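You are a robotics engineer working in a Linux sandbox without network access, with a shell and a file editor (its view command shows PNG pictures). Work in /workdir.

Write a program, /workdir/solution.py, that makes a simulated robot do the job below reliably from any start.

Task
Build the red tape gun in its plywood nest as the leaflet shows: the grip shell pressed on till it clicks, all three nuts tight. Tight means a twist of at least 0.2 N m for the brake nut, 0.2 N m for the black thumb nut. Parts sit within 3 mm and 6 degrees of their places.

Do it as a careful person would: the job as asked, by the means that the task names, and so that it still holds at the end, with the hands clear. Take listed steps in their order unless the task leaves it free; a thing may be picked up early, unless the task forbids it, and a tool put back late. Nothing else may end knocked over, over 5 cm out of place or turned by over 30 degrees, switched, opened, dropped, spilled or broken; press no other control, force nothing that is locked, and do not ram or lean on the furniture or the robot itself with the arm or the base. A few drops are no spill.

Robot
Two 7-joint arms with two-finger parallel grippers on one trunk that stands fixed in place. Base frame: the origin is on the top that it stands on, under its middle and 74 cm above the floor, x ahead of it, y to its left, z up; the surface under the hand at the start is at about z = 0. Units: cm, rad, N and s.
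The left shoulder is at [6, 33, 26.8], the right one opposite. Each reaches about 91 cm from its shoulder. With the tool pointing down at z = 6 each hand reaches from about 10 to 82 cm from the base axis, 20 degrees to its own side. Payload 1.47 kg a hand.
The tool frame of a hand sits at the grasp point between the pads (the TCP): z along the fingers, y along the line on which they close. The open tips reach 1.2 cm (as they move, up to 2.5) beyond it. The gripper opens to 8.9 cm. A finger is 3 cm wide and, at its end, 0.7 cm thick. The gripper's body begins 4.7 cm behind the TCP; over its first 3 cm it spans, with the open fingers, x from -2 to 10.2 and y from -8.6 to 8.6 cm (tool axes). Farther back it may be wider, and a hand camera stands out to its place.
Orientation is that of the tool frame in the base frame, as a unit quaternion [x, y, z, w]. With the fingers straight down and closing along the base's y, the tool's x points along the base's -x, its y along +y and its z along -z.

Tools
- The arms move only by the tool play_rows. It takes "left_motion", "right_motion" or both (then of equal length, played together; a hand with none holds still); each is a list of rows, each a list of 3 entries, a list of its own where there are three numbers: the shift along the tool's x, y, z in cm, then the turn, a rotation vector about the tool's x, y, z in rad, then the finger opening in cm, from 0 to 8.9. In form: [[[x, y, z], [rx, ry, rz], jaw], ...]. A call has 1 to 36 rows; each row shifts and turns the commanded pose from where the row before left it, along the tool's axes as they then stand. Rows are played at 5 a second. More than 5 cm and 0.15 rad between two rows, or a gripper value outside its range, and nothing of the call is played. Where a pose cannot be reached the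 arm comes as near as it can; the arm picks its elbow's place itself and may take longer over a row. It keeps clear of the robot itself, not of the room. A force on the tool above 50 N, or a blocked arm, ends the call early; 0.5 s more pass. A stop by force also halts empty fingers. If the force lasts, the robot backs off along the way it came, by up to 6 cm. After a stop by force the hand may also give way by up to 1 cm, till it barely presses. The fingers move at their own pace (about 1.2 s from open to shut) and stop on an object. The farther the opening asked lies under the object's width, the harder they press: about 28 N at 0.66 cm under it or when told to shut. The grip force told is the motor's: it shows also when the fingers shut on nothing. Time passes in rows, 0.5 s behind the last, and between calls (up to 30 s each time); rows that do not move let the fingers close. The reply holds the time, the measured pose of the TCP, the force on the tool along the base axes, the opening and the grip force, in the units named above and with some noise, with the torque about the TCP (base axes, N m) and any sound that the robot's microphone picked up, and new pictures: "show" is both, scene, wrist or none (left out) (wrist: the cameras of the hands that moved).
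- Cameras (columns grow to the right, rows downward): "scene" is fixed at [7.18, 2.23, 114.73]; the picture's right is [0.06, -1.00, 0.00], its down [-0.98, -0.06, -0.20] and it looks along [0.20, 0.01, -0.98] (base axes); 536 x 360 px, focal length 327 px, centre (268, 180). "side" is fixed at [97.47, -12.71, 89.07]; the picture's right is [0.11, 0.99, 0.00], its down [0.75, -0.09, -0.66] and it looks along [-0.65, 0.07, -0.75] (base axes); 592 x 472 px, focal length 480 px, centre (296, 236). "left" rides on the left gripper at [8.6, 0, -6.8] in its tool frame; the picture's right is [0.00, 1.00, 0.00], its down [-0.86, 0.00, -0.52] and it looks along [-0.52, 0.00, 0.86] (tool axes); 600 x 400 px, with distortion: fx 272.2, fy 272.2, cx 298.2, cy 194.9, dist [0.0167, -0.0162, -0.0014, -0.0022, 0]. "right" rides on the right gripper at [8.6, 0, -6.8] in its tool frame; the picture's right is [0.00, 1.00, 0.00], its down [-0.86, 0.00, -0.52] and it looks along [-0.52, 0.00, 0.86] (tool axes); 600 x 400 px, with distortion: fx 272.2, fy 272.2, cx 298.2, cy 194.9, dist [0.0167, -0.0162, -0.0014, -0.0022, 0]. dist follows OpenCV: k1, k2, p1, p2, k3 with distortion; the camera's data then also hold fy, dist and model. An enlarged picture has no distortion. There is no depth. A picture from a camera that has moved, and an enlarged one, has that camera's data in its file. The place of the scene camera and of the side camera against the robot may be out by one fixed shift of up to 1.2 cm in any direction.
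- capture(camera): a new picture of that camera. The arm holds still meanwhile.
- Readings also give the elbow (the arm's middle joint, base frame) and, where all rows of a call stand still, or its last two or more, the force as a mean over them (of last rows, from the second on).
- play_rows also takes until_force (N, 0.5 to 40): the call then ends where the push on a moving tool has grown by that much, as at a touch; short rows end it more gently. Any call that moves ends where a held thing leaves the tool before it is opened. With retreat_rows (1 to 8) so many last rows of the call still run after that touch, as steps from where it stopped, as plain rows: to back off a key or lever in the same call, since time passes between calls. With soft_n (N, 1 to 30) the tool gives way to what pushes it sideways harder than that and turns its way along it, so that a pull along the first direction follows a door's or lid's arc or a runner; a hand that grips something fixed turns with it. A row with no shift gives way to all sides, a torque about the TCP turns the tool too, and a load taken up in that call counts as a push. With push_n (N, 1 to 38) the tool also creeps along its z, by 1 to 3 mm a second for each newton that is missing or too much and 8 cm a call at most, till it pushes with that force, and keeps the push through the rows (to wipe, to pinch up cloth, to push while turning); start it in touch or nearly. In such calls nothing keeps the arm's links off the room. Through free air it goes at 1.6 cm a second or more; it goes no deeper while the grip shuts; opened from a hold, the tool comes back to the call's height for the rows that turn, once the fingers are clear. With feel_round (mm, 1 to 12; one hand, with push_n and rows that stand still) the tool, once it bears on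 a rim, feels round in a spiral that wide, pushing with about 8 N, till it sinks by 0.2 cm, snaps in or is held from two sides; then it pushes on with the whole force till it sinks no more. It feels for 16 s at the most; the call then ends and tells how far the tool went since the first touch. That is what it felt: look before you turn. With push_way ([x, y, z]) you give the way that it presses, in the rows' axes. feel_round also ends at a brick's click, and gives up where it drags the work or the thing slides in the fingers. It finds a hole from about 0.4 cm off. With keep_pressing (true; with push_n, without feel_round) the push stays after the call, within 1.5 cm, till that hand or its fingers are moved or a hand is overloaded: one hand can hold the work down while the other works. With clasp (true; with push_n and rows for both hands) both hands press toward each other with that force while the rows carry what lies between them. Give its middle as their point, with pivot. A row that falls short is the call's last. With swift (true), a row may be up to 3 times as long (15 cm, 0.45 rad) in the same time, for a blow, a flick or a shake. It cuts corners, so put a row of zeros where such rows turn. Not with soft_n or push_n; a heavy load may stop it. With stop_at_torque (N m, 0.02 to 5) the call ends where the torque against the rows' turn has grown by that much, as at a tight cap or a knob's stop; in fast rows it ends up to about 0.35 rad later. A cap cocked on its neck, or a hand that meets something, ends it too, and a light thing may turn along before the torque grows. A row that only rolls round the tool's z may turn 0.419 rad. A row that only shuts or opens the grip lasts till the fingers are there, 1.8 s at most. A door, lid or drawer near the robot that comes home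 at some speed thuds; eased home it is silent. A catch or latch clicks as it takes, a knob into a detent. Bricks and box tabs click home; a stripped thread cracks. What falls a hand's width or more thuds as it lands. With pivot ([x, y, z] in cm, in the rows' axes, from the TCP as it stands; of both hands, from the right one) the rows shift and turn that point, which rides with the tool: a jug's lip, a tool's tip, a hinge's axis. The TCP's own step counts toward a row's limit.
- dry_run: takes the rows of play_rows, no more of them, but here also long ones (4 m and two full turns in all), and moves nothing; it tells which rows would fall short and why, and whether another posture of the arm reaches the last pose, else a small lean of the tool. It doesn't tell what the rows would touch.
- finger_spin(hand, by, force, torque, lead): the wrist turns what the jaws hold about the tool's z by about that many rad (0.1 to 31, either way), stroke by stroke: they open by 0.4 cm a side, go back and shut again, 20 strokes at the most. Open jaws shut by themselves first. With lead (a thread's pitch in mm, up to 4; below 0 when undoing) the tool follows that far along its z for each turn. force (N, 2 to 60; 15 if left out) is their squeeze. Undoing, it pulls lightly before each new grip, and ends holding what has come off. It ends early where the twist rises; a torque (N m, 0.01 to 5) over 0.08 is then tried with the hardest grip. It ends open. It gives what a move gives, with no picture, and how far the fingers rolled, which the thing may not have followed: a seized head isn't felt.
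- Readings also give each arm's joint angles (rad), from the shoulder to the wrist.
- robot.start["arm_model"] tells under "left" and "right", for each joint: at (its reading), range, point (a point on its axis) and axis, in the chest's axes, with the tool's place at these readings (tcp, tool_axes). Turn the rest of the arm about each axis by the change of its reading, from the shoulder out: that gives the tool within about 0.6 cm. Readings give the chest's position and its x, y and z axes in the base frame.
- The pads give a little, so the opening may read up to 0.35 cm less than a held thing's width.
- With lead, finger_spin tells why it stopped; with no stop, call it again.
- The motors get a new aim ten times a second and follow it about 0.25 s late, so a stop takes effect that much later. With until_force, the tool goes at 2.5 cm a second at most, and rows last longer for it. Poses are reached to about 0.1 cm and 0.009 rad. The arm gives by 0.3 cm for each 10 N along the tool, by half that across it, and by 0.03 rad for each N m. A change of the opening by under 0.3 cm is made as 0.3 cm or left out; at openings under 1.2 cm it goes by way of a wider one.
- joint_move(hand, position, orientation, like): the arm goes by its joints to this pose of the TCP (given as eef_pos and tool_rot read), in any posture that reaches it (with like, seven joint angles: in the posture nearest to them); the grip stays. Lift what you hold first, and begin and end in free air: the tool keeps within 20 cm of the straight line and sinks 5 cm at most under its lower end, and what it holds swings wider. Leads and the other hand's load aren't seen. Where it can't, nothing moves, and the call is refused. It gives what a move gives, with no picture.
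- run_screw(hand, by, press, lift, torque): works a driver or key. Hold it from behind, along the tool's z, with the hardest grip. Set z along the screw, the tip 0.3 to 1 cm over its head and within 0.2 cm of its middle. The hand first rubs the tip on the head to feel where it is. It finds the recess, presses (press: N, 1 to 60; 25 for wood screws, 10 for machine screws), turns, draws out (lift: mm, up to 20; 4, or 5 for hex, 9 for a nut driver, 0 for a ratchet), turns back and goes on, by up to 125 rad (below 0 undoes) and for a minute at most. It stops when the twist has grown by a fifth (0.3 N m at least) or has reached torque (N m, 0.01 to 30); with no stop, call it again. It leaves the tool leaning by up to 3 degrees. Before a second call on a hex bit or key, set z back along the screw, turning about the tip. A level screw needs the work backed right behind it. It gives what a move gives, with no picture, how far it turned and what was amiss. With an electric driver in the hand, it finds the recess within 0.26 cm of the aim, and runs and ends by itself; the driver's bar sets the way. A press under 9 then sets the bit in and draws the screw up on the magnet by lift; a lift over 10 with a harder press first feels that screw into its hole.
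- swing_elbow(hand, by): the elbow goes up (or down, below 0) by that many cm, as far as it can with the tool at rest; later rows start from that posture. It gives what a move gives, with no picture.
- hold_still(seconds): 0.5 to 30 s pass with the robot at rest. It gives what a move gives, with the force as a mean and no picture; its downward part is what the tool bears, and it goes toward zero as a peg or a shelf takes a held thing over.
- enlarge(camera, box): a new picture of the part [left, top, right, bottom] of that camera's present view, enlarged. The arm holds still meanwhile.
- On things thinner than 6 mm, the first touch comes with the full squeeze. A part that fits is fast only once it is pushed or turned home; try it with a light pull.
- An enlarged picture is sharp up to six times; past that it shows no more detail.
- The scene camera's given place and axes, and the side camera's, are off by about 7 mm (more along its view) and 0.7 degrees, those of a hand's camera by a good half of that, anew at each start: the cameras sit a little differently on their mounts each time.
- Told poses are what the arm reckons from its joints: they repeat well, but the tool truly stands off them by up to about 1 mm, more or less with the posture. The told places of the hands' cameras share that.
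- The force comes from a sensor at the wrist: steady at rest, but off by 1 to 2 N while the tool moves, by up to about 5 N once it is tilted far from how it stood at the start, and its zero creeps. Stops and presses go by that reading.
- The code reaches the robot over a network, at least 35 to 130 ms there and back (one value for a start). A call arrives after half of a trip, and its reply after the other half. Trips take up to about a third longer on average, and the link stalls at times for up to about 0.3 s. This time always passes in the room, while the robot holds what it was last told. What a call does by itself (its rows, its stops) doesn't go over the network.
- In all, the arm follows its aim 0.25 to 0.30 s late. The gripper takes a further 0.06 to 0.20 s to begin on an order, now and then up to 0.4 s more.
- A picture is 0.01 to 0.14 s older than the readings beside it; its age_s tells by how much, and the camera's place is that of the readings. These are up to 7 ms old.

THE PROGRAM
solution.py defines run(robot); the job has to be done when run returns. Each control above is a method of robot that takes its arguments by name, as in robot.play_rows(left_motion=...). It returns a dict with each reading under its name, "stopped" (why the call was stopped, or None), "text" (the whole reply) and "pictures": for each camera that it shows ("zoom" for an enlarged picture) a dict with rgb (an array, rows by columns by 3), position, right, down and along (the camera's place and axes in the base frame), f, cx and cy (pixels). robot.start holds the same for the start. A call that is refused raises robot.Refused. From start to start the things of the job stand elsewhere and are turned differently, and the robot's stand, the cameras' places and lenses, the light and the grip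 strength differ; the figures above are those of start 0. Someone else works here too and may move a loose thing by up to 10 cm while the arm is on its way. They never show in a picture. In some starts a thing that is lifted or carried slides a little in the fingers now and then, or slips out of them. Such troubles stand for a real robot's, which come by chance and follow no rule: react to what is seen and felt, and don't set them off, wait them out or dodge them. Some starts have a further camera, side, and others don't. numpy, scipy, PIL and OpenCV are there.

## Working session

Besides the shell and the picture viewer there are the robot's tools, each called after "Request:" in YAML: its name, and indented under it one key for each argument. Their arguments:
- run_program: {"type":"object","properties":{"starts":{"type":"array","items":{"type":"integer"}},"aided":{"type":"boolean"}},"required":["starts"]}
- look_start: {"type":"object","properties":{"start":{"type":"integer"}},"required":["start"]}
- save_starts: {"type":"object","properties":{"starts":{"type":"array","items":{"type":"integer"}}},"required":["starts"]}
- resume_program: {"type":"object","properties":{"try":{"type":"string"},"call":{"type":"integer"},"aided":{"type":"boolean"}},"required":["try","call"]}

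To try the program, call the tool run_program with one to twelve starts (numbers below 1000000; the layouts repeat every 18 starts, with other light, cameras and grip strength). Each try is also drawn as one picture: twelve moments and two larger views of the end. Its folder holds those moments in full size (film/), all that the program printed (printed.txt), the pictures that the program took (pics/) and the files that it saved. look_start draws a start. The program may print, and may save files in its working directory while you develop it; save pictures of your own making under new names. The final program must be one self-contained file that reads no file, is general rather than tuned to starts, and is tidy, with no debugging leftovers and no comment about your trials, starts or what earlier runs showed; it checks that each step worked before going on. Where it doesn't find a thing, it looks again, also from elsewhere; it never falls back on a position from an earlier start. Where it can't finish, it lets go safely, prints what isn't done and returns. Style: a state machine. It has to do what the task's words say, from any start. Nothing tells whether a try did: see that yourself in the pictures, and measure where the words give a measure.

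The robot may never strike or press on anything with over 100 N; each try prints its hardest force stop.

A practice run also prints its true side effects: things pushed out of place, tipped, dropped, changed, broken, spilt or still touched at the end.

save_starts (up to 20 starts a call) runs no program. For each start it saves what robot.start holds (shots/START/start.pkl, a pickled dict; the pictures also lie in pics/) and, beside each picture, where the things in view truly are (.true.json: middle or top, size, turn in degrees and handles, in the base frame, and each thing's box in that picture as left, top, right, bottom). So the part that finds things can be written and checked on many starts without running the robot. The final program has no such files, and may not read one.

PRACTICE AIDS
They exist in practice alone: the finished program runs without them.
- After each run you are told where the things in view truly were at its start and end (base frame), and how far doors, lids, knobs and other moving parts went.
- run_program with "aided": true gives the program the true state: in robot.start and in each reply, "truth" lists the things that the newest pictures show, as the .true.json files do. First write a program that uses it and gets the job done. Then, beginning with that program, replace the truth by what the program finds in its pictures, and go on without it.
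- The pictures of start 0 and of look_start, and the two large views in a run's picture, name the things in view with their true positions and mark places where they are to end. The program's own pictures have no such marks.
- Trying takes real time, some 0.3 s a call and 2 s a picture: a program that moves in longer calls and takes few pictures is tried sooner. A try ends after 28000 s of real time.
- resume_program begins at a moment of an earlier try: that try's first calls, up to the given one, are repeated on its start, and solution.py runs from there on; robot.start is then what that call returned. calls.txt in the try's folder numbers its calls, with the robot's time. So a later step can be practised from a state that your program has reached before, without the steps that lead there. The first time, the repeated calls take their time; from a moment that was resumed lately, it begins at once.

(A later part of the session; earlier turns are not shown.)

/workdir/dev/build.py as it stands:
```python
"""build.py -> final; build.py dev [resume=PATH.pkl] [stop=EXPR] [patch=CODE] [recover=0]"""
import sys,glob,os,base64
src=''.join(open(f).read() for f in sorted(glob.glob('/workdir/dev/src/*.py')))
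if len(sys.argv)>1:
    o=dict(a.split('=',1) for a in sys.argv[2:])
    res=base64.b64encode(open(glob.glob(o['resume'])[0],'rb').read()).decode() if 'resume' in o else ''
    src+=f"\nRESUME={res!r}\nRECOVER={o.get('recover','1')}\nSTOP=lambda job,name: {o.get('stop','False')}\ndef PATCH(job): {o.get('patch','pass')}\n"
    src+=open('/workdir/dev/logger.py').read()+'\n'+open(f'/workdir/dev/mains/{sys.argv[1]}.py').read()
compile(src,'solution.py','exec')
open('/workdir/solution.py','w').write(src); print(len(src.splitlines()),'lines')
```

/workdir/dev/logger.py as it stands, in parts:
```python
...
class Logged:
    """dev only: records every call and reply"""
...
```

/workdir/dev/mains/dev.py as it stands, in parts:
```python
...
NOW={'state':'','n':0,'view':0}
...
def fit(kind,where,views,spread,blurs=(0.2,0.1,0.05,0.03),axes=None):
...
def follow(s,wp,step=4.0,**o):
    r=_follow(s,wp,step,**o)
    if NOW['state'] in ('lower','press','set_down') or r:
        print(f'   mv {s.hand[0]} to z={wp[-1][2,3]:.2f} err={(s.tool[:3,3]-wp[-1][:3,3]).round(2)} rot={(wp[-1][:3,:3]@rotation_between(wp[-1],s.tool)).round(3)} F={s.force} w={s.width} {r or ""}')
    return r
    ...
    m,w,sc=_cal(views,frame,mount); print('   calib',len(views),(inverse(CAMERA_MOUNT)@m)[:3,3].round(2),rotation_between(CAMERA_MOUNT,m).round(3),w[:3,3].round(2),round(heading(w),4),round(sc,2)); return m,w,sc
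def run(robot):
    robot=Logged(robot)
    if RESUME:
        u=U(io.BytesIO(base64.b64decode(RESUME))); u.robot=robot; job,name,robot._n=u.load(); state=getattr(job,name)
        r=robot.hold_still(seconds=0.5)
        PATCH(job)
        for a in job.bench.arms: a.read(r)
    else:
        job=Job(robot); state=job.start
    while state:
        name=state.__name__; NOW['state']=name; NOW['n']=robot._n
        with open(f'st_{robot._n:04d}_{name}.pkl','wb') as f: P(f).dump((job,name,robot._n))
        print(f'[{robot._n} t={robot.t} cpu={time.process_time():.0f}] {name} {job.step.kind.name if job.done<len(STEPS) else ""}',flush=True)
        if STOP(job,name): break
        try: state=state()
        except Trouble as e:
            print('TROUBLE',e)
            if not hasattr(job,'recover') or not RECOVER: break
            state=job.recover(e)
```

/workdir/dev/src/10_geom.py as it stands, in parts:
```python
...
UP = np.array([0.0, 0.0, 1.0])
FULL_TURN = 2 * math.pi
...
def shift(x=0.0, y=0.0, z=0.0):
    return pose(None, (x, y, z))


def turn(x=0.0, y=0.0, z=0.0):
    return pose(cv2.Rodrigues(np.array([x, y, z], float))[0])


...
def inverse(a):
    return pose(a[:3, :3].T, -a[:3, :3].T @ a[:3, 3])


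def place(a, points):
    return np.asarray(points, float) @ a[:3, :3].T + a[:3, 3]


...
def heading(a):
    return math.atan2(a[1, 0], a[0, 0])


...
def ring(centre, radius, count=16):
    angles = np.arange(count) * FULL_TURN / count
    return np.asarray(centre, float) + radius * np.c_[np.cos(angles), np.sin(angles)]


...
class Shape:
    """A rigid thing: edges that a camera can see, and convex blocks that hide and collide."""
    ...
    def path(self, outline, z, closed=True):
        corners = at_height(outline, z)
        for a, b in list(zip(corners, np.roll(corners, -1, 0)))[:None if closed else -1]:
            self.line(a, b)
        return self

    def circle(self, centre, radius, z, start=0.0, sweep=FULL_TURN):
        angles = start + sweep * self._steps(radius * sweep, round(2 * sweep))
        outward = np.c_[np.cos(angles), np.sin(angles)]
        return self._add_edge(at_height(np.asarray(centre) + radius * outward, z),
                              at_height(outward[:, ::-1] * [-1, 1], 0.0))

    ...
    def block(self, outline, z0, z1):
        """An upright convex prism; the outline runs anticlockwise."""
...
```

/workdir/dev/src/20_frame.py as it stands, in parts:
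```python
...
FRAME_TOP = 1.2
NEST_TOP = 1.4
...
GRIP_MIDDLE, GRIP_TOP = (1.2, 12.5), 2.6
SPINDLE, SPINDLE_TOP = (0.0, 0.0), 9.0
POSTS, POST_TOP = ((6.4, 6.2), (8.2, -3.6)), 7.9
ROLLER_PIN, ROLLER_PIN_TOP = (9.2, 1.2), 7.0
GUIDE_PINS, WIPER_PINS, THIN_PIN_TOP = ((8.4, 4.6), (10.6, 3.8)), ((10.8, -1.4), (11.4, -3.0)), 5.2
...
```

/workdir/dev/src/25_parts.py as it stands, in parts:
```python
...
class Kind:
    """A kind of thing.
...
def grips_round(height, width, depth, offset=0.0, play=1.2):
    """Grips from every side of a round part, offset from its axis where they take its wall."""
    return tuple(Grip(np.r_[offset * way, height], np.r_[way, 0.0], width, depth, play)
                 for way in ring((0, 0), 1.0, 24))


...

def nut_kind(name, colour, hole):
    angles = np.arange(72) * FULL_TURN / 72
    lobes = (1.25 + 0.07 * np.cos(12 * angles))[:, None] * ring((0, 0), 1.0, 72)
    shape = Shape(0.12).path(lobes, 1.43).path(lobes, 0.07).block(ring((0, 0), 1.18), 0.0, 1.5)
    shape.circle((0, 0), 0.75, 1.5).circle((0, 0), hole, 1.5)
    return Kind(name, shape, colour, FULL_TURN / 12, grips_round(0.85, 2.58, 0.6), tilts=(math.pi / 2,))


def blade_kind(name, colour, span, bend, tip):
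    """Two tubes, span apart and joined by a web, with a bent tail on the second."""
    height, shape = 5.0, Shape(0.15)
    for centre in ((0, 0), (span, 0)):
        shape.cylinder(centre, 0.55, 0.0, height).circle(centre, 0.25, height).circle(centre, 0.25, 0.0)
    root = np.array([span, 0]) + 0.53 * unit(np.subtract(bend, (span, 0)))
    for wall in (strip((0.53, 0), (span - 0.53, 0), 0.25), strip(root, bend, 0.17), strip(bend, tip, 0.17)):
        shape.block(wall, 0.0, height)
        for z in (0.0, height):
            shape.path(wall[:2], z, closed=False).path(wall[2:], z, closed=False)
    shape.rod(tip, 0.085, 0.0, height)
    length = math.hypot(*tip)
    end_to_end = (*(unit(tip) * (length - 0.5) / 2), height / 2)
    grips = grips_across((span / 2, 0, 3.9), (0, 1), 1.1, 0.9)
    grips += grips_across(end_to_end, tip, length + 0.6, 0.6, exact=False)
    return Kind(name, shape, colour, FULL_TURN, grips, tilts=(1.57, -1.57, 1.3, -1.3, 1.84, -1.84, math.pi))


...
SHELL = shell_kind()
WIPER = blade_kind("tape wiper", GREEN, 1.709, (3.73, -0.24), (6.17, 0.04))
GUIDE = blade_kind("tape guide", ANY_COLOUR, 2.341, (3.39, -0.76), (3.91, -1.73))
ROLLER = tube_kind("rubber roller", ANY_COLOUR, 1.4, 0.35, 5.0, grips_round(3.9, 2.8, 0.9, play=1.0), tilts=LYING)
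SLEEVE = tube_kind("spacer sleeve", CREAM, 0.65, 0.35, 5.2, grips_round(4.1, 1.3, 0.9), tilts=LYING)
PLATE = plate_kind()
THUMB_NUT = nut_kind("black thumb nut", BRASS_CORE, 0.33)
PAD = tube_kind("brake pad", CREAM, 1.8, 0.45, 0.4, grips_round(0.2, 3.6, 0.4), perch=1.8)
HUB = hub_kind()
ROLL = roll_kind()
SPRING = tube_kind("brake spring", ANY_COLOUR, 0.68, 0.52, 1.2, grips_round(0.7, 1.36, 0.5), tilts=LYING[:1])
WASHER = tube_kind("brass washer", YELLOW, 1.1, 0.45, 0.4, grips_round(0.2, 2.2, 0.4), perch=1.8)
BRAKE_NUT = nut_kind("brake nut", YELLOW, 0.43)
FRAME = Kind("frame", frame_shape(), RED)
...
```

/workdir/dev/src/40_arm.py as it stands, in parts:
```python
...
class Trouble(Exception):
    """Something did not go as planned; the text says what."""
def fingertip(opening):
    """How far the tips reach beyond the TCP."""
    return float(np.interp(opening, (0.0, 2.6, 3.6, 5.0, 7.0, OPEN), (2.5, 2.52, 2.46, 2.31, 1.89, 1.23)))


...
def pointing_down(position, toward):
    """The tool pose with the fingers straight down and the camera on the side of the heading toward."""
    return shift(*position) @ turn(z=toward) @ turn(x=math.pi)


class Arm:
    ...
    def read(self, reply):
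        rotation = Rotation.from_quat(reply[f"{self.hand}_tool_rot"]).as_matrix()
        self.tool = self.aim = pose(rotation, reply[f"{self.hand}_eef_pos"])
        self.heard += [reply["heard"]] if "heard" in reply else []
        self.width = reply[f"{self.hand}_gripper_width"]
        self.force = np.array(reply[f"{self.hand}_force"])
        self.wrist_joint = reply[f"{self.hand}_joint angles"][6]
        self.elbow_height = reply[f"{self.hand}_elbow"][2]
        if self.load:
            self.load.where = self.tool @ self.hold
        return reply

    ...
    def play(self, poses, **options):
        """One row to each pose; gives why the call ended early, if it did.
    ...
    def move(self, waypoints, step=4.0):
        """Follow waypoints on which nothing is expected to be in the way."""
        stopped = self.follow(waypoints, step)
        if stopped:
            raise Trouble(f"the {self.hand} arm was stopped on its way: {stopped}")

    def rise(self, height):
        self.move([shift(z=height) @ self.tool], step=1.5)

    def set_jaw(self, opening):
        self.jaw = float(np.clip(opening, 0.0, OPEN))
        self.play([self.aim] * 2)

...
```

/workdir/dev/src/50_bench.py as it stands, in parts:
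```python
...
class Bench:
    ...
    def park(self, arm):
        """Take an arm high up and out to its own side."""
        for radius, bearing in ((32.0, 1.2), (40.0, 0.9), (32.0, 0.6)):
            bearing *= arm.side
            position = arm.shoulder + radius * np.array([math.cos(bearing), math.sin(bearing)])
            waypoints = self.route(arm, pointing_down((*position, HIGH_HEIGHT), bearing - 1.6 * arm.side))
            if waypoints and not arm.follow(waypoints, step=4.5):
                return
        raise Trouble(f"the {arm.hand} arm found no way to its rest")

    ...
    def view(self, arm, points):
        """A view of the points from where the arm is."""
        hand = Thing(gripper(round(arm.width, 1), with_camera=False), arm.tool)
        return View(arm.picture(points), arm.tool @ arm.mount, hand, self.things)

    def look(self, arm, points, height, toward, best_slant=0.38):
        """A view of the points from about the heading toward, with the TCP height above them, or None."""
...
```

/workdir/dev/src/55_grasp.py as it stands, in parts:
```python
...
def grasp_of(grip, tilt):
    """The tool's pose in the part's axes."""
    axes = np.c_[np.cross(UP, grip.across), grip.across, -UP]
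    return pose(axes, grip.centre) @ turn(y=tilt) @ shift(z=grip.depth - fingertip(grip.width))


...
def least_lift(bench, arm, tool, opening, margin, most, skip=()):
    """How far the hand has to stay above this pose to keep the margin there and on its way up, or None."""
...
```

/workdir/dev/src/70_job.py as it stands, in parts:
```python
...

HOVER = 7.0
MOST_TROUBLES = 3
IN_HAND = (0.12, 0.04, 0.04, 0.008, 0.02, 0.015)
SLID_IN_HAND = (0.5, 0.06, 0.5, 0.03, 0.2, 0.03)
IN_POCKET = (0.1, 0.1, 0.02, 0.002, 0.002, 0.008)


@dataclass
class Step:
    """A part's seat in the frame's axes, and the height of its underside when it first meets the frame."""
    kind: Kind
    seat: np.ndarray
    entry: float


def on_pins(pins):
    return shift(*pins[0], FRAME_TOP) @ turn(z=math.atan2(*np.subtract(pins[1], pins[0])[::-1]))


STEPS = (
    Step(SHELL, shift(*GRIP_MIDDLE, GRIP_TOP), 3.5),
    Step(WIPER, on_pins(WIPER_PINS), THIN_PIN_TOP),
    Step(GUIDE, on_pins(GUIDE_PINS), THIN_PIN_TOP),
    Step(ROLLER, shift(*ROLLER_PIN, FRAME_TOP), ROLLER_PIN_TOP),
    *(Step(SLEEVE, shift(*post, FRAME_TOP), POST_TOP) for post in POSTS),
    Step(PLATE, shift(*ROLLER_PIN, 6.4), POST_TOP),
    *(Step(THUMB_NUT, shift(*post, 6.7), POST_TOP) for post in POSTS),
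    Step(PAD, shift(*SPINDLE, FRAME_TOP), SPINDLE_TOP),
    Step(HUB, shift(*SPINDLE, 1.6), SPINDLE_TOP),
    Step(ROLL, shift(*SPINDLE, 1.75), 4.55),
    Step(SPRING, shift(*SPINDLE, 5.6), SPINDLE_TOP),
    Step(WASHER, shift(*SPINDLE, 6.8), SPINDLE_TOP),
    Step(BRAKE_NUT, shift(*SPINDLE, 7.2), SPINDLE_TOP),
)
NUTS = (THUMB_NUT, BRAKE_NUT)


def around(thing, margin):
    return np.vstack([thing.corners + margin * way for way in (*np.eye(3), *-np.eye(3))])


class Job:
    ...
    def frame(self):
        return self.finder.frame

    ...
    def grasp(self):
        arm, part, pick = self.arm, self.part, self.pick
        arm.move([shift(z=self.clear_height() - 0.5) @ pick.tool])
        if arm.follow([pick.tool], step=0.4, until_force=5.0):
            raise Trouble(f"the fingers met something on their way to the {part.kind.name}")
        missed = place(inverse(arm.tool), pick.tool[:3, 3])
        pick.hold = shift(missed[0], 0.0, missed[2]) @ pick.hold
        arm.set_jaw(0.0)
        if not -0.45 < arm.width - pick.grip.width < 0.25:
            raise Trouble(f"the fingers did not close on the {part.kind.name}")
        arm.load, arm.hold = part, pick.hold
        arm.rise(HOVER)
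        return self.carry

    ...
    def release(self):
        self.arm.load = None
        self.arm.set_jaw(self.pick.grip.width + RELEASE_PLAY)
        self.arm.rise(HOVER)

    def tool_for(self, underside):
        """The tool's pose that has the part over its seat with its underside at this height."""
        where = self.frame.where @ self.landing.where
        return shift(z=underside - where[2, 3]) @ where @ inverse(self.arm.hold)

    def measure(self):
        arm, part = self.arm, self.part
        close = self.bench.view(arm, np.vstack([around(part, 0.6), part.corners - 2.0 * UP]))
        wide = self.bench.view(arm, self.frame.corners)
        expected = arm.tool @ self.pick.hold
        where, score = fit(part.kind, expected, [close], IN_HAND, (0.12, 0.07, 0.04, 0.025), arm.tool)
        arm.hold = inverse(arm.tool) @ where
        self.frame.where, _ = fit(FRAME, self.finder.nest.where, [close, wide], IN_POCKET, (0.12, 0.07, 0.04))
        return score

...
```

```bash
cd /workdir && python - <<'E'
p='dev/src/25_parts.py'; s=open(p).read()
a=s.index('def nut_kind'); b=s.index('def blade_kind')
s=s[:a]+'''def nut_kind(name, colour, hole):
    outward = ring((0, 0), 1.0, 72)
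    lobes = 0.07 * np.cos(np.arange(72) * FULL_TURN / 6)[:, None] * outward
    shape = Shape(0.12).path(1.19 * outward + lobes, 1.5).path(1.25 * outward + lobes, 0.34)
    shape.block(ring((0, 0), 1.17), 0.34, 1.48).block(ring((0, 0), 0.75, 8), 0.0, 0.34)
    shape.circle((0, 0), 0.75, 1.5).circle((0, 0), hole, 1.5)
    return Kind(name, shape, colour, FULL_TURN / 12, grips_round(0.85, 2.58, 0.6), tilts=(math.pi / 2,))


'''+s[b:]
open(p,'w').write(s)
p='dev/src/50_bench.py'; s=open(p).read()
s=s.replace("((32.0, 1.2), (40.0, 0.9), (32.0, 0.6))","((44.0, 1.2), (44.0, 0.9), (36.0, 0.6))")
s=s.replace('''            if waypoints and not arm.follow(waypoints, step=4.5):
                return
''','''            if waypoints and not arm.follow(waypoints, step=4.5):
                return arm.raise_elbow()
''')
open(p,'w').write(s)
p='dev/src/40_arm.py'; s=open(p).read()
s=s.replace('''        self.elbow_height = reply[f"{self.hand}_elbow"][2]
''','''        self.elbow_height = reply[f"{self.hand}_elbow"][2]
''')
s=s.replace('''    def set_jaw(self''','''    def raise_elbow(self):
        if self.elbow_height < 54.0:
            self.read(self.robot.swing_elbow(hand=self.hand, by=56.0 - self.elbow_height))

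    def set_jaw(self''')
open(p,'w').write(s)

p='dev/src/70_job.py'; s=open(p).read()
a=s.index('HOVER = 7.0'); b=s.index('def around(')
s=s[:a]+'''HOVER = 7.0
MOST_TROUBLES = 8
IN_HAND = (0.12, 0.04, 0.04, 0.008, 0.02, 0.015)
SLID_IN_HAND = (0.6, 0.06, 0.6, 0.02, 0.25, 0.03)
IN_POCKET = (0.1, 0.1, 0.02, 0.002, 0.002, 0.008)
ON_SEAT = (0.08, 0.08, 0.3, 0.02, 0.02, 0.03)
SNAP_FORCE, NUDGE_FORCE, NUT_TORQUE = 46.0, 8.0, 0.32


@dataclass
class Step:
    """A part's seat in the frame's axes and the height of its underside when it first meets the frame.

    straddle is the opening at which the fingertips can press on the part; a nut has a pitch (mm).
    """
    kind: Kind
    seat: np.ndarray
    entry: float
    straddle: float = 0.0
    pitch: float = 0.0


def on_pins(pins, height):
    return shift(*pins[0], height) @ turn(z=math.atan2(*np.subtract(pins[1], pins[0])[::-1]))


STEPS = (
    Step(SHELL, shift(*GRIP_MIDDLE, GRIP_TOP + 0.05), 3.5),
    Step(WIPER, on_pins(WIPER_PINS, NEST_TOP - 0.05), THIN_PIN_TOP),
    Step(GUIDE, on_pins(GUIDE_PINS, FRAME_TOP), THIN_PIN_TOP),
    Step(ROLLER, shift(*ROLLER_PIN, FRAME_TOP), ROLLER_PIN_TOP, 1.2),
    *(Step(SLEEVE, shift(*post, FRAME_TOP), POST_TOP, 0.9) for post in POSTS),
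    Step(PLATE, shift(*ROLLER_PIN, 6.4), POST_TOP, 1.5),
    *(Step(THUMB_NUT, shift(*post, 6.7), POST_TOP, pitch=1.0) for post in POSTS),
    Step(PAD, shift(*SPINDLE, FRAME_TOP), SPINDLE_TOP, 1.5),
    Step(HUB, shift(*SPINDLE, 1.6), SPINDLE_TOP, 1.3),
    Step(ROLL, shift(*SPINDLE, 1.75), 4.55, 7.7),
    Step(SPRING, shift(*SPINDLE, 5.6), SPINDLE_TOP, 1.05),
    Step(WASHER, shift(*SPINDLE, 6.8), SPINDLE_TOP, 1.2),
    Step(BRAKE_NUT, shift(*SPINDLE, 7.2), SPINDLE_TOP, pitch=1.25),
)


'''+s[b:]
a=s.index('    def measure(self')
s=s[:a]+'''    def check_grip(self):
        if not -0.45 < self.arm.width - self.pick.grip.width < 0.25:
            raise Trouble(f"the {self.part.kind.name} is not between the fingers")

    def measure(self):
        """See how the part lies in the hand and how the frame lies in its pocket."""
        self.check_grip()
        arm, part = self.arm, self.part
        close = self.bench.view(arm, np.vstack([around(part, 0.8), part.corners - 2.0 * UP]))
        wide = self.bench.view(arm, self.frame.corners)
        expected = arm.tool @ self.pick.hold
        where, score = fit(part.kind, expected, [close], IN_HAND, (0.12, 0.07, 0.04, 0.025), arm.tool)
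        slid, better = fit(part.kind, expected, [close], SLID_IN_HAND, (0.4, 0.25, 0.12, 0.07, 0.04, 0.025), arm.tool)
        if better > score + 0.08:
            where = slid
            self.pick.hold = inverse(arm.tool) @ slid
        arm.hold, part.where = inverse(arm.tool) @ where, where
        self.frame.where, _ = fit(FRAME, self.finder.nest.where, [close, wide], IN_POCKET, (0.12, 0.07, 0.04))

    def align(self):
        arm, entry = self.arm, self.step.entry
        self.measure()
        arm.move([self.tool_for(entry + 1.2)])
        arm.move([self.tool_for(entry + 0.7)])
        self.measure()
        arm.move([self.tool_for(entry + 0.3)])
        return self.engage

    def sink(self, underside, step, force):
        """Lower the part toward this height till it meets something; gives the height reached."""
        self.arm.follow([self.tool_for(underside)], step=step, until_force=force)
        self.check_grip()
        return self.part.where[2, 3]

    def engage(self):
        step = self.step
        if self.sink(max(step.seat[2, 3], step.entry - 0.7), 0.15, 4.0) > step.entry - 0.25:
            raise Trouble(f"the {step.kind.name} did not go on")
        return self.lower

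    def lower(self):
        step = self.step
        rest = step.seat[2, 3] + (0.55 if step.pitch else self.landing.drop)
        for _ in range(4):
            reached = self.sink(rest, 0.3, 5.0)
            if reached < rest + (0.35 if step.kind is not SHELL else 0.5):
                break
            self.arm.move([self.tool_for(min(step.entry - 0.2, reached + 0.3))])
        return self.tighten if step.pitch else self.let_go

    def tighten(self):
        arm, step, grip = self.arm, self.step, self.pick.grip
        arm.load = None
        arm.set_jaw(grip.width + 1.2)
        tcp = place(self.frame.where @ step.seat, grasp_of(grip, 0.0)[:3, 3])
        for above in (0.6, 0.4, 0.35, 0.35, 0.35, 0.35):
            arm.move([pointing_down(tcp + above * UP, heading(arm.tool))])
            reply = arm.read(self.robot.finger_spin(hand=arm.hand, by=20.0, force=20.0, torque=NUT_TORQUE,
                                                    lead=step.pitch))
            print("   spin", reply["fingers rolled"], reply["stopped"], (arm.tool[:3, 3] - tcp).round(2))
            if "rose to the torque" in (reply["stopped"] or ""):
                return self.let_go
        raise Trouble(f"the {step.kind.name} does not get tight")

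    def let_go(self):
        self.release()
        self.part.where = self.frame.where @ self.landing.where
        return self.press if self.step.kind is SHELL else self.inspect

    def press(self):
        """Press the part home with the fingertips: the shell till it snaps, any other part lightly."""
        arm, part, step = self.arm, self.part, self.step
        arm.set_jaw(step.straddle)
        top = self.frame.where @ self.landing.where @ shift(z=2 * part.kind.middle[2])
        tool = pointing_down(top[:3, 3] + fingertip(step.straddle) * UP, heading(arm.tool))
        lift = least_lift(self.bench, arm, tool, step.straddle, 0.05, 6.0, (part,)) or 0.0
        arm.move([shift(z=part.where[2, 3] - step.seat[2, 3] + 1.5) @ tool])
        if step.kind is not SHELL:
            arm.follow([shift(z=lift) @ tool], step=0.2, until_force=NUDGE_FORCE)
        else:
            arm.follow([tool], step=0.2, until_force=5.0)
            for _ in range(12):
                if "snap" in arm.heard or arm.force[2] > SNAP_FORCE:
                    break
                deeper = min(0.3, 0.035 * (SNAP_FORCE + 1.5 - arm.force[2]))
                arm.play([shift(*(0.01 * arm.force[:2]), -deeper) @ arm.aim] * 3)
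                print("   press", (arm.tool[2, 3] - tool[2, 3]).round(2), arm.force)
        arm.move([shift(z=HOVER) @ tool], step=1.5)
        if step.kind is SHELL and "snap" not in arm.heard:
            raise Trouble("the grip shell did not click")
        return self.inspect

    def inspect(self):
        arm, part, step = self.arm, self.part, self.step
        seat = self.frame.where @ self.landing.where
        part.where, toward = seat, heading(arm.tool)
        views = [self.bench.look(arm, around(part, 1.5), 9.0 + part.kind.middle[2], toward + aside, 0.66) for aside in (0.0, 1.6)]
        views = [view for view in views if view]
        yaws = (0.0, 0.17, -0.17) if step.pitch else (0.0,)
        trials = [fit(part.kind, seat @ turn(z=yaw), views, ON_SEAT[:5] + (0.2 if step.pitch else 0.03,), (0.2, 0.1, 0.05, 0.03)) for yaw in yaws]
        where, score = max(trials, key=lambda trial: trial[1])
        if score < 0.3 or where[2, 3] > seat[2, 3] + 0.2:
            raise Trouble(f"the {step.kind.name} is not on its seat")
        self.loose.remove(part)
        self.done, self.troubles = self.done + 1, 0
        return self.choose_part

    def finish(self):
        for arm in self.bench.arms:
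            self.bench.park(arm)
        return None

    def recover(self, trouble):
        self.troubles += 1
        if self.troubles > MOST_TROUBLES:
            return None
        arm = self.arm
        if arm.load and abs(arm.width - self.pick.grip.width) < 0.45:
            arm.rise(3.0)
            return self.carry
        arm.load = None
        arm.set_jaw(self.pick.opening)
        arm.rise(HOVER)
        return self.seek
'''
s=s.replace('''        if not -0.45 < arm.width - pick.grip.width < 0.25:
            raise Trouble(f"the fingers did not close on the {part.kind.name}")
''','''        self.check_grip()
        arm.heard.clear()
''').replace("MOST_TROUBLES = 8","MOST_TROUBLES = 3")
open(p,'w').write(s)
p='dev/mains/dev.py'; s=open(p).read()
s=s.replace("in ('lower','press','set_down') or r:","in ('engage','lower','set_down') or r:").replace('''w={s.width} {r or ""}')''','''w={s.width} {"TOUCH" if r and "as much as was asked" in r else r or ""}')''')
s=s.replace("def run(robot):\n    robot=Logged(robot)\n","""def run(robot):
    import sys
    out=sys.stdout; sys.stdout=open('out.txt','w')
    try: run2(robot)
    except Exception: traceback.print_exc(file=sys.stdout); print('CRASH')
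    sys.stdout.close(); sys.stdout=out
    print(''.join([l[:160].rstrip()+'\\n' for l in open('out.txt') if l.startswith(('TROUBLE','CRASH'))][-6:]),'last:',NOW['state'],NOW['n'])
def run2(robot):
    robot=Logged(robot)
""")
open(p,'w').write(s)
E
python dev/build.py dev
```

```text
1768 lines
```

Request:
run_program:
  starts: [1,2,3,4,5,8]
  aided: true

```text
start 1: the program ran to its end; ended at 1188 s after 518 calls; force stops 0; side effects: tg nut1 is still touched; picture: runs/016_start1/film.png
truly, at the start (base frame, cm): brake pad middle [16.6, 18.2, 2.0], turned -91.0 degrees; tape hub middle [27.0, -44.6, 2.0], turned 173.0 degrees; blue tape roll middle [11.6, -50.3, 2.4], turned -98.0 degrees; brake spring middle [43.3, 1.4, 0.6], turned -105.0 degrees; brass washer middle [16.4, 6.4, 2.0], turned -91.0 degrees; tape guide middle [30.7, 15.3, 3.5], turned 130.0 degrees; tape wiper middle [47.5, 12.1, 2.5], turned -175.0 degrees; rubber roller middle [24.8, 2.8, 3.5], turned -81.0 degrees; spacer sleeve middle [39.9, 24.6, 2.6], turned 43.0 degrees; spacer sleeve middle [41.9, 19.3, 2.6], turned 94.0 degrees; side plate middle [44.2, -43.8, 1.4], turned -96.0 degrees; brake nut middle [22.9, -26.6, 0.8], turned -147.0 degrees; black thumb nut middle [21.9, -34.6, 0.8], turned -35.0 degrees; black thumb nut middle [47.8, -21.5, 0.8], turned -60.0 degrees; grip shell middle [33.1, -58.0, 0.9], turned -81.0 degrees; tape gun leaflet middle [62.3, -11.8, 13.3], turned -90.0 degrees
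truly, at the end (base frame, cm): brake pad middle [16.6, 18.2, 2.0], turned -91.0 degrees; tape hub middle [27.0, -44.6, 2.0], turned 173.0 degrees; blue tape roll middle [11.6, -50.3, 2.4], turned -98.0 degrees; brake spring middle [43.3, 1.4, 0.6], turned -105.0 degrees; brass washer middle [16.4, 6.4, 2.0], turned -91.0 degrees; tape guide middle [41.2, -19.3, 3.7], turned -90.0 degrees; tape wiper middle [43.2, -26.6, 3.9], turned -90.0 degrees; rubber roller middle [40.7, -21.4, 3.7], turned -172.0 degrees; spacer sleeve middle [39.8, -26.2, 3.8], turned -63.0 degrees; spacer sleeve middle [37.9, -16.5, 3.8], turned -21.0 degrees; side plate middle [40.5, -21.4, 6.6], turned -89.0 degrees; brake nut middle [22.9, -26.6, 0.8], turned -147.0 degrees; black thumb nut middle [37.9, -16.5, 7.4], turned -37.0 degrees; black thumb nut middle [47.9, -21.6, 0.7], turned -60.0 degrees; grip shell middle [32.6, -10.2, 3.6], turned 91.0 degrees; tape gun frame middle [36.4, -15.9, 5.0], turned -89.0 degrees
TROUBLE the black thumb nut is not between the fingers
TROUBLE the black thumb nut is not between the fingers
TROUBLE the black thumb nut is not between the fingers
TROUBLE the black thumb nut is not between the fingers
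 last: grasp 515

start 2: the simulator could not run this start; take another

start 3: the program ran to its end; ended at 800 s after 402 calls; force stops 0; side effects: none; picture: runs/016_start3/film.png
truly, at the start (base frame, cm): brake pad middle [28.2, 15.8, 2.0], turned -89.0 degrees; tape hub middle [21.3, -19.6, 2.0], turned 127.0 degrees; blue tape roll middle [13.4, -49.8, 2.4], turned -42.0 degrees; brake spring middle [33.5, 12.6, 1.6], turned -98.0 degrees; brass washer middle [28.5, 4.0, 2.0], turned -89.0 degrees; tape guide middle [28.8, 24.0, 2.5], turned -43.0 degrees; tape wiper middle [17.4, -7.7, 2.5], turned 0.0 degrees; rubber roller middle [14.3, 3.7, 2.5], turned 153.0 degrees; spacer sleeve middle [23.3, -8.4, 2.6], turned 135.0 degrees; spacer sleeve middle [51.0, 7.9, 0.6], turned 91.0 degrees; side plate middle [44.7, -40.9, 1.4], turned -90.0 degrees; brake nut middle [37.8, -36.7, 0.8], turned -111.0 degrees; black thumb nut middle [55.2, -41.9, 0.8], turned -166.0 degrees; black thumb nut middle [41.3, -51.4, 0.8], turned -97.0 degrees; grip shell middle [55.4, -54.6, 0.9], turned 127.0 degrees; peg board middle [36.6, 10.0, 1.2], turned -89.0 degrees
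truly, at the end (base frame, cm): brake pad middle [28.2, 15.8, 2.0], turned -89.0 degrees; tape hub middle [21.3, -19.6, 2.0], turned 127.0 degrees; blue tape roll middle [13.4, -49.8, 2.4], turned -42.0 degrees; brake spring middle [33.5, 12.6, 1.6], turned -98.0 degrees; brass washer middle [28.5, 4.0, 2.0], turned -89.0 degrees; tape guide middle [41.4, -19.4, 3.7], turned -91.0 degrees; tape wiper middle [43.2, -26.8, 3.9], turned -91.0 degrees; rubber roller middle [40.8, -21.6, 3.7], turned 93.0 degrees; spacer sleeve middle [38.0, -16.6, 3.8], turned 17.0 degrees; spacer sleeve middle [51.0, 7.9, 0.6], turned 91.0 degrees; side plate middle [44.7, -40.9, 1.4], turned -90.0 degrees; brake nut middle [37.8, -36.7, 0.8], turned -111.0 degrees; black thumb nut middle [55.2, -41.9, 0.8], turned -166.0 degrees; black thumb nut middle [41.3, -51.4, 0.8], turned -97.0 degrees; grip shell middle [32.8, -10.3, 3.6], turned -90.0 degrees; peg board middle [36.6, 10.0, 1.2], turned -89.0 degrees
TROUBLE no hand can take the spacer sleeve
TROUBLE no hand can take the spacer sleeve
TROUBLE no hand can take the spacer sleeve
TROUBLE no hand can take the spacer sleeve
 last: approach 402

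start 4: the program ran to its end; ended at 878 s after 549 calls; force stops 0; side effects: tg nut1 is still touched; picture: runs/016_start4/film.png
truly, at the start (base frame, cm): brake pad middle [27.5, 38.0, 2.0], turned -90.0 degrees; tape hub middle [18.2, 11.4, 2.0], turned 42.0 degrees; blue tape roll middle [21.0, -10.1, 2.4], turned -86.0 degrees; brake spring middle [18.9, 23.3, 0.6], turned 153.0 degrees; brass washer middle [27.5, 26.2, 2.0], turned -90.0 degrees; tape guide middle [16.7, 45.1, 2.5], turned 69.0 degrees; tape wiper middle [33.3, 30.8, 3.5], turned -19.0 degrees; rubber roller middle [30.3, 19.4, 2.5], turned -25.0 degrees; spacer sleeve middle [41.5, 32.2, 3.6], turned -13.0 degrees; spacer sleeve middle [49.6, 19.9, 2.6], turned 53.0 degrees; side plate middle [43.9, -24.5, 1.4], turned -92.0 degrees; brake nut middle [36.5, -15.2, 0.8], turned -145.0 degrees; black thumb nut middle [57.1, -25.0, 0.8], turned -102.0 degrees; black thumb nut middle [25.0, -30.3, 0.8], turned -75.0 degrees; grip shell middle [36.6, -38.4, 0.9], turned 70.0 degrees; tape gun leaflet middle [62.0, 3.4, 13.3], turned -90.0 degrees
truly, at the end (base frame, cm): brake pad middle [27.5, 38.0, 2.0], turned -90.0 degrees; tape hub middle [18.2, 11.4, 2.0], turned 42.0 degrees; blue tape roll middle [21.0, -10.1, 2.4], turned -86.0 degrees; brake spring middle [18.9, 23.3, 0.6], turned 153.0 degrees; brass washer middle [27.5, 26.2, 2.0], turned -90.0 degrees; tape guide middle [41.2, 0.6, 3.7], turned -91.0 degrees; tape wiper middle [43.2, -6.7, 3.9], turned -90.0 degrees; rubber roller middle [40.8, -1.6, 3.7], turned -42.0 degrees; spacer sleeve middle [38.0, 3.5, 3.8], turned -43.0 degrees; spacer sleeve middle [39.7, -6.3, 3.8], turned 113.0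 degrees; side plate middle [40.5, -1.4, 6.6], turned -90.0 degrees; brake nut middle [36.5, -15.2, 0.8], turned -145.0 degrees; black thumb nut middle [57.1, -25.0, 0.8], turned -102.0 degrees; black thumb nut middle [38.0, 3.5, 8.6], turned -63.0 degrees; grip shell middle [32.8, 9.8, 3.6], turned 90.0 degrees; tape gun frame middle [36.5, 4.1, 5.0], turned -90.0 degrees
TROUBLE the left arm was stopped on its way: stopped in row 6 (left hand): the held thing left the tool; the commanded pose is now the measured one
TROUBLE the black thumb nut did not go on
TROUBLE the black thumb nut did not go on
TROUBLE the black thumb nut did not go on
TROUBLE the black thumb nut did not go on
 last: engage 548

start 5: the program ran to its end; ended at 1490 s after 686 calls; force stops 0; side effects: tg brake nut is still touched; picture: runs/016_start5/film.png
truly, at the start (base frame, cm): brake pad middle [29.7, 17.8, 2.0], turned -89.0 degrees; tape hub middle [21.5, -31.8, 2.0], turned 73.0 degrees; blue tape roll middle [16.9, -52.2, 2.4], turned -33.0 degrees; brake spring middle [23.7, 6.0, 0.6], turned 142.0 degrees; brass washer middle [29.9, 6.0, 2.0], turned -89.0 degrees; tape guide middle [47.7, 25.2, 2.5], turned 175.0 degrees; tape wiper middle [9.5, -8.0, 2.5], turned -111.0 degrees; rubber roller middle [12.1, 5.9, 2.5], turned -150.0 degrees; spacer sleeve middle [44.2, 8.5, 3.6], turned -139.0 degrees; spacer sleeve middle [49.4, 9.1, 3.6], turned -72.0 degrees; side plate middle [45.7, -40.5, 1.4], turned -102.0 degrees; brake nut middle [44.8, -57.5, 0.8], turned -177.0 degrees; black thumb nut middle [33.7, -60.3, 0.8], turned -117.0 degrees; black thumb nut middle [27.2, -41.5, 0.8], turned -165.0 degrees; grip shell middle [58.0, -55.4, 0.9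], turned -13.0 degrees; peg board middle [38.1, 12.0, 1.2], turned -89.0 degrees
truly, at the end (base frame, cm): brake pad middle [31.4, -22.6, 1.4], turned -132.0 degrees; tape hub middle [31.4, -22.6, 3.6], turned 85.0 degrees; blue tape roll middle [31.5, -22.7, 4.2], turned 27.0 degrees; brake spring middle [31.4, -22.7, 6.2], turned 80.0 degrees; brass washer middle [31.5, -22.6, 7.0], turned -133.0 degrees; tape guide middle [41.2, -19.3, 3.7], turned -90.0 degrees; tape wiper middle [43.1, -26.7, 3.9], turned -90.0 degrees; rubber roller middle [40.6, -21.5, 3.7], turned -156.0 degrees; spacer sleeve middle [39.6, -26.2, 3.8], turned -168.0 degrees; spacer sleeve middle [37.8, -16.5, 3.8], turned 4.0 degrees; side plate middle [40.4, -21.3, 6.5], turned -90.0 degrees; brake nut middle [31.5, -22.7, 9.7], turned -135.0 degrees; black thumb nut middle [39.7, -26.3, 7.4], turned -81.0 degrees; black thumb nut middle [37.8, -16.5, 7.5], turned -125.0 degrees; grip shell middle [32.6, -10.2, 3.6], turned 90.0 degrees; tape gun frame middle [36.4, -15.8, 5.0], turned -90.0 degrees
TROUBLE the brake nut did not go on
TROUBLE the brake nut did not go on
TROUBLE the brake nut did not go on
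TROUBLE the brake nut did not go on
 last: engage 685

start 8: the simulator could not run this start; take another
```

```bash
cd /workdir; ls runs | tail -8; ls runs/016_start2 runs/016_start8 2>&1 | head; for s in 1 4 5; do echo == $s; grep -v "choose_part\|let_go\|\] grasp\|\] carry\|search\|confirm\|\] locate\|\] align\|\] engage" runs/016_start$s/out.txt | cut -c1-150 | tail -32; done
```

```text
014_start0
015_start0
016_start1
016_start2
016_start3
016_start4
016_start5
016_start8
runs/016_start2:
log.pkl
out.txt
pics
printed.txt
solution.py
st_0000_start.pkl
st_0002_find_frame.pkl
st_0008_calibrate.pkl
st_0042_take_stock.pkl
== 1
   mv l to z=10.02 err=[-0.01 -0.05  0.04] rot=[ 0.    -0.001  0.004] F=[ 1.  -1.8  0.9] w=2.65 
[410 t=814.6 cpu=150] lower black thumb nut
   mv l to z=10.07 err=[-0.01 -0.04 -0.01] rot=[ 0.    -0.001  0.004] F=[ 1.  -1.9  0.5] w=2.65 
[411 t=816.2 cpu=150] tighten black thumb nut
   spin 18.675 None [-0.13 -0.08  0.35]
   spin 15.708 None [-0.1   0.01  0.12]
   spin 3.595 the twist at the wrist rose to the torque asked for [-0.12 -0.03  0.32]
[420 t=987.2 cpu=151] inspect black thumb nut
   fit black thumb nut v109 s=0.50 d=[-0.06 -0.05  0.  ] r=[-0.006  0.005  0.137]
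   fit black thumb nut v109 s=0.50 d=[-0.06 -0.05  0.  ] r=[-0.007  0.005 -0.032]
   fit black thumb nut v109 s=0.49 d=[-0.06 -0.05  0.01] r=[-0.007  0.004 -0.214]
[426 t=994.2 cpu=151] approach black thumb nut
   fit black thumb nut v111 s=0.51 d=[-0.01  0.07  0.01] r=[-0.    -0.001 -0.009]
   fit black thumb nut v112 s=0.61 d=[-0.01 -0.06 -0.  ] r=[0.    0.    0.001]
TROUBLE the black thumb nut is not between the fingers
[438 t=1020.2 cpu=152] seek black thumb nut
[453 t=1049.0 cpu=154] approach black thumb nut
   fit black thumb nut v118 s=0.49 d=[ 0.02 -0.01  0.02] r=[ 0.    -0.001  0.   ]
[456 t=1056.4 cpu=154] approach black thumb nut
   fit black thumb nut v119 s=0.47 d=[0.05 0.06 0.01] r=[ 0.001 -0.001 -0.002]
   fit black thumb nut v120 s=0.52 d=[-0.07 -0.02 -0.01] r=[-0.     0.    -0.005]
TROUBLE the black thumb nut is not between the fingers
[468 t=1083.3 cpu=156] seek black thumb nut
[485 t=1123.2 cpu=158] approach black thumb nut
   fit black thumb nut v126 s=0.52 d=[-0.02 -0.03  0.01] r=[-0.    -0.001 -0.003]
   fit black thumb nut v127 s=0.60 d=[ 0.03 -0.01 -0.01] r=[ 0.     0.001 -0.   ]
TROUBLE the black thumb nut is not between the fingers
[495 t=1142.2 cpu=159] seek black thumb nut
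[510 t=1173.3 cpu=161] approach black thumb nut
   fit black thumb nut v133 s=0.52 d=[-0.02 -0.03  0.01] r=[-0.    -0.    -0.001]
   fit black thumb nut v134 s=0.61 d=[ 0.03 -0.01 -0.  ] r=[ 0.     0.001 -0.002]
TROUBLE the black thumb nut is not between the fingers
== 4
   fit black thumb nut v124 s=0.57 d=[-0.09 -0.04 -0.02] r=[-0.    -0.009 -0.004]
   fit black thumb nut v124 s=0.57 d=[-0.09 -0.05 -0.03] r=[ 0.001 -0.011 -0.007]
   fit frame v124 s=0.48 d=[ 0.06  0.02 -0.01] r=[-0.001 -0.001 -0.006]
   mv r to z=9.99 err=[-0.06  0.    0.54] rot=[-0.002 -0.003 -0.001] F=[-0.2  0.   0.7] w=2.64 TOUCH
TROUBLE the black thumb nut did not go on
   mv r to z=13.53 err=[ 0.12 -0.01  0.04] rot=[0.006 0.006 0.002] F=[-0.5  0.  -0.1] w=2.64 
   fit black thumb nut v126 s=0.39 d=[-0.14 -0.04 -0.05] r=[-0.003 -0.009  0.014]
   fit black thumb nut v126 s=0.54 d=[-0.03 -0.04 -0.14] r=[-0.01   0.001  0.084]
   fit frame v126 s=0.50 d=[ 0.07  0.03 -0.02] r=[-0.    -0.001 -0.007]
   fit black thumb nut v128 s=0.56 d=[-0. -0.  0.] r=[ 0.002 -0.004  0.012]
   fit black thumb nut v128 s=0.57 d=[-0.05 -0.    0.03] r=[ 0.004 -0.021  0.044]
   fit frame v128 s=0.47 d=[ 0.03  0.03 -0.01] r=[-0.001 -0.001 -0.006]
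   mv r to z=9.87 err=[0.03 0.05 0.61] rot=[-0.005 -0.001 -0.001] F=[-0.4 -0.4  0.7] w=2.6 TOUCH
TROUBLE the black thumb nut did not go on
   mv r to z=13.48 err=[-0.02  0.02  0.03] rot=[ 0.001 -0.002 -0.   ] F=[-0.4 -0.2  0.1] w=2.6 
   fit black thumb nut v130 s=0.56 d=[ 0.01 -0.   -0.01] r=[ 0.002 -0.001  0.01 ]
   fit black thumb nut v130 s=0.57 d=[ 0.02 -0.   -0.02] r=[ 0.006 -0.004  0.015]
   fit frame v130 s=0.57 d=[ 0.02  0.03 -0.02] r=[-0.001 -0.001 -0.005]
   fit black thumb nut v132 s=0.55 d=[-0.01 -0.    0.  ] r=[ 0.002 -0.006  0.015]
   fit black thumb nut v132 s=0.57 d=[-0.05 -0.    0.02] r=[ 0.002 -0.023  0.046]
   fit frame v132 s=0.48 d=[ 0.04  0.02 -0.02] r=[-0.    -0.001 -0.006]
   mv r to z=9.87 err=[0.   0.04 0.6 ] rot=[-0.003 -0.003  0.005] F=[-0.3 -0.5  0.4] w=2.6 TOUCH
TROUBLE the black thumb nut did not go on
   mv r to z=13.47 err=[ 0.   -0.04  0.05] rot=[0. 0. 0.] F=[-0.1  0.1  0. ] w=2.6 
   fit black thumb nut v134 s=0.56 d=[ 0.   -0.   -0.01] r=[ 0.002 -0.002  0.01 ]
   fit black thumb nut v134 s=0.56 d=[ 0.01 -0.   -0.01] r=[ 0.006 -0.004  0.018]
   fit frame v134 s=0.53 d=[ 0.06  0.02 -0.03] r=[-0.001 -0.002 -0.006]
   fit black thumb nut v136 s=0.56 d=[-0.01 -0.    0.  ] r=[ 0.001 -0.004  0.013]
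   fit black thumb nut v136 s=0.57 d=[-0.05 -0.    0.03] r=[ 0.004 -0.017  0.036]
   fit frame v136 s=0.51 d=[ 0.05  0.04 -0.02] r=[-0.001 -0.001 -0.006]
   mv r to z=9.87 err=[0.02 0.02 0.57] rot=[-0.002  0.002  0.003] F=[-0.3  0.3  0.2] w=2.6 TOUCH
TROUBLE the black thumb nut did not go on
== 5
   fit brake nut v173 s=0.59 d=[-0.03 -0.    0.02] r=[-0.    -0.01   0.001]
   fit brake nut v173 s=0.59 d=[-0.06 -0.    0.04] r=[-0.    -0.017  0.003]
   fit frame v173 s=0.27 d=[-0.05  0.   -0.  ] r=[ 0.     0.    -0.001]
   mv r to z=11.09 err=[ 0.05 -0.    0.71] rot=[ 0.002 -0.004  0.002] F=[-0.4 -0.1  0.9] w=2.56 TOUCH
TROUBLE the brake nut did not go on
   mv r to z=14.80 err=[ 0.03  0.04 -0.01] rot=[-0.002 -0.001  0.002] F=[-0.2  0.1  0.1] w=2.56 
   fit brake nut v175 s=0.58 d=[-0.03 -0.    0.02] r=[-0.001 -0.009  0.   ]
   fit brake nut v175 s=0.58 d=[-0.06 -0.    0.04] r=[-0.001 -0.017  0.001]
   fit frame v175 s=0.50 d=[-0.16  0.03 -0.01] r=[0.    0.    0.001]
   fit brake nut v177 s=0.58 d=[-0.03 -0.    0.02] r=[ 0.    -0.006  0.002]
   fit brake nut v177 s=0.58 d=[-0.05 -0.    0.04] r=[ 0.001 -0.017  0.002]
   fit frame v177 s=0.26 d=[-0.1  -0.01  0.  ] r=[0.    0.    0.001]
   mv r to z=11.09 err=[0.01 0.   0.61] rot=[-0.003  0.005 -0.001] F=[-0.5  0.2  0.4] w=2.56 TOUCH
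TROUBLE the brake nut did not go on
   mv r to z=14.70 err=[-0.06 -0.04  0.  ] rot=[ 0.003 -0.003 -0.   ] F=[-0.2  0.2 -0.1] w=2.56 
   fit brake nut v179 s=0.58 d=[-0.03 -0.    0.02] r=[-0.001 -0.009  0.003]
   fit brake nut v179 s=0.59 d=[-0.07 -0.    0.05] r=[-0.002 -0.018  0.005]
   fit frame v179 s=0.48 d=[-0.17  0.03 -0.01] r=[0.    0.    0.002]
   fit brake nut v181 s=0.60 d=[-0.01 -0.    0.  ] r=[-0.    -0.01   0.002]
   fit brake nut v181 s=0.60 d=[-0.04 -0.    0.02] r=[-0.    -0.016  0.002]
   fit frame v181 s=0.28 d=[-0.07 -0.   -0.  ] r=[0.    0.    0.002]
   mv r to z=11.07 err=[-0.   -0.    0.62] rot=[0.001 0.    0.   ] F=[-0.3  0.   0. ] w=2.56 TOUCH
TROUBLE the brake nut did not go on
   mv r to z=14.69 err=[-0.03 -0.01  0.04] rot=[ 0.001 -0.002 -0.   ] F=[-0.1  0.1 -0.3] w=2.56 
   fit brake nut v183 s=0.59 d=[-0.03 -0.    0.02] r=[ 0.    -0.011  0.002]
   fit brake nut v183 s=0.59 d=[-0.06 -0.    0.04] r=[ 0.001 -0.018  0.005]
   fit frame v183 s=0.52 d=[-0.18  0.02 -0.01] r=[0.001 0.    0.004]
   fit brake nut v185 s=0.59 d=[-0.02 -0.    0.01] r=[ 0.    -0.009  0.003]
   fit brake nut v185 s=0.59 d=[-0.04 -0.    0.03] r=[-0.    -0.016  0.004]
   fit frame v185 s=0.25 d=[-0.09  0.   -0.  ] r=[0.    0.    0.002]
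   mv r to z=11.08 err=[0.02 0.02 0.62] rot=[ 0.002 -0.004 -0.001] F=[0.  0.2 0. ] w=2.56 TOUCH
TROUBLE the brake nut did not go on
```

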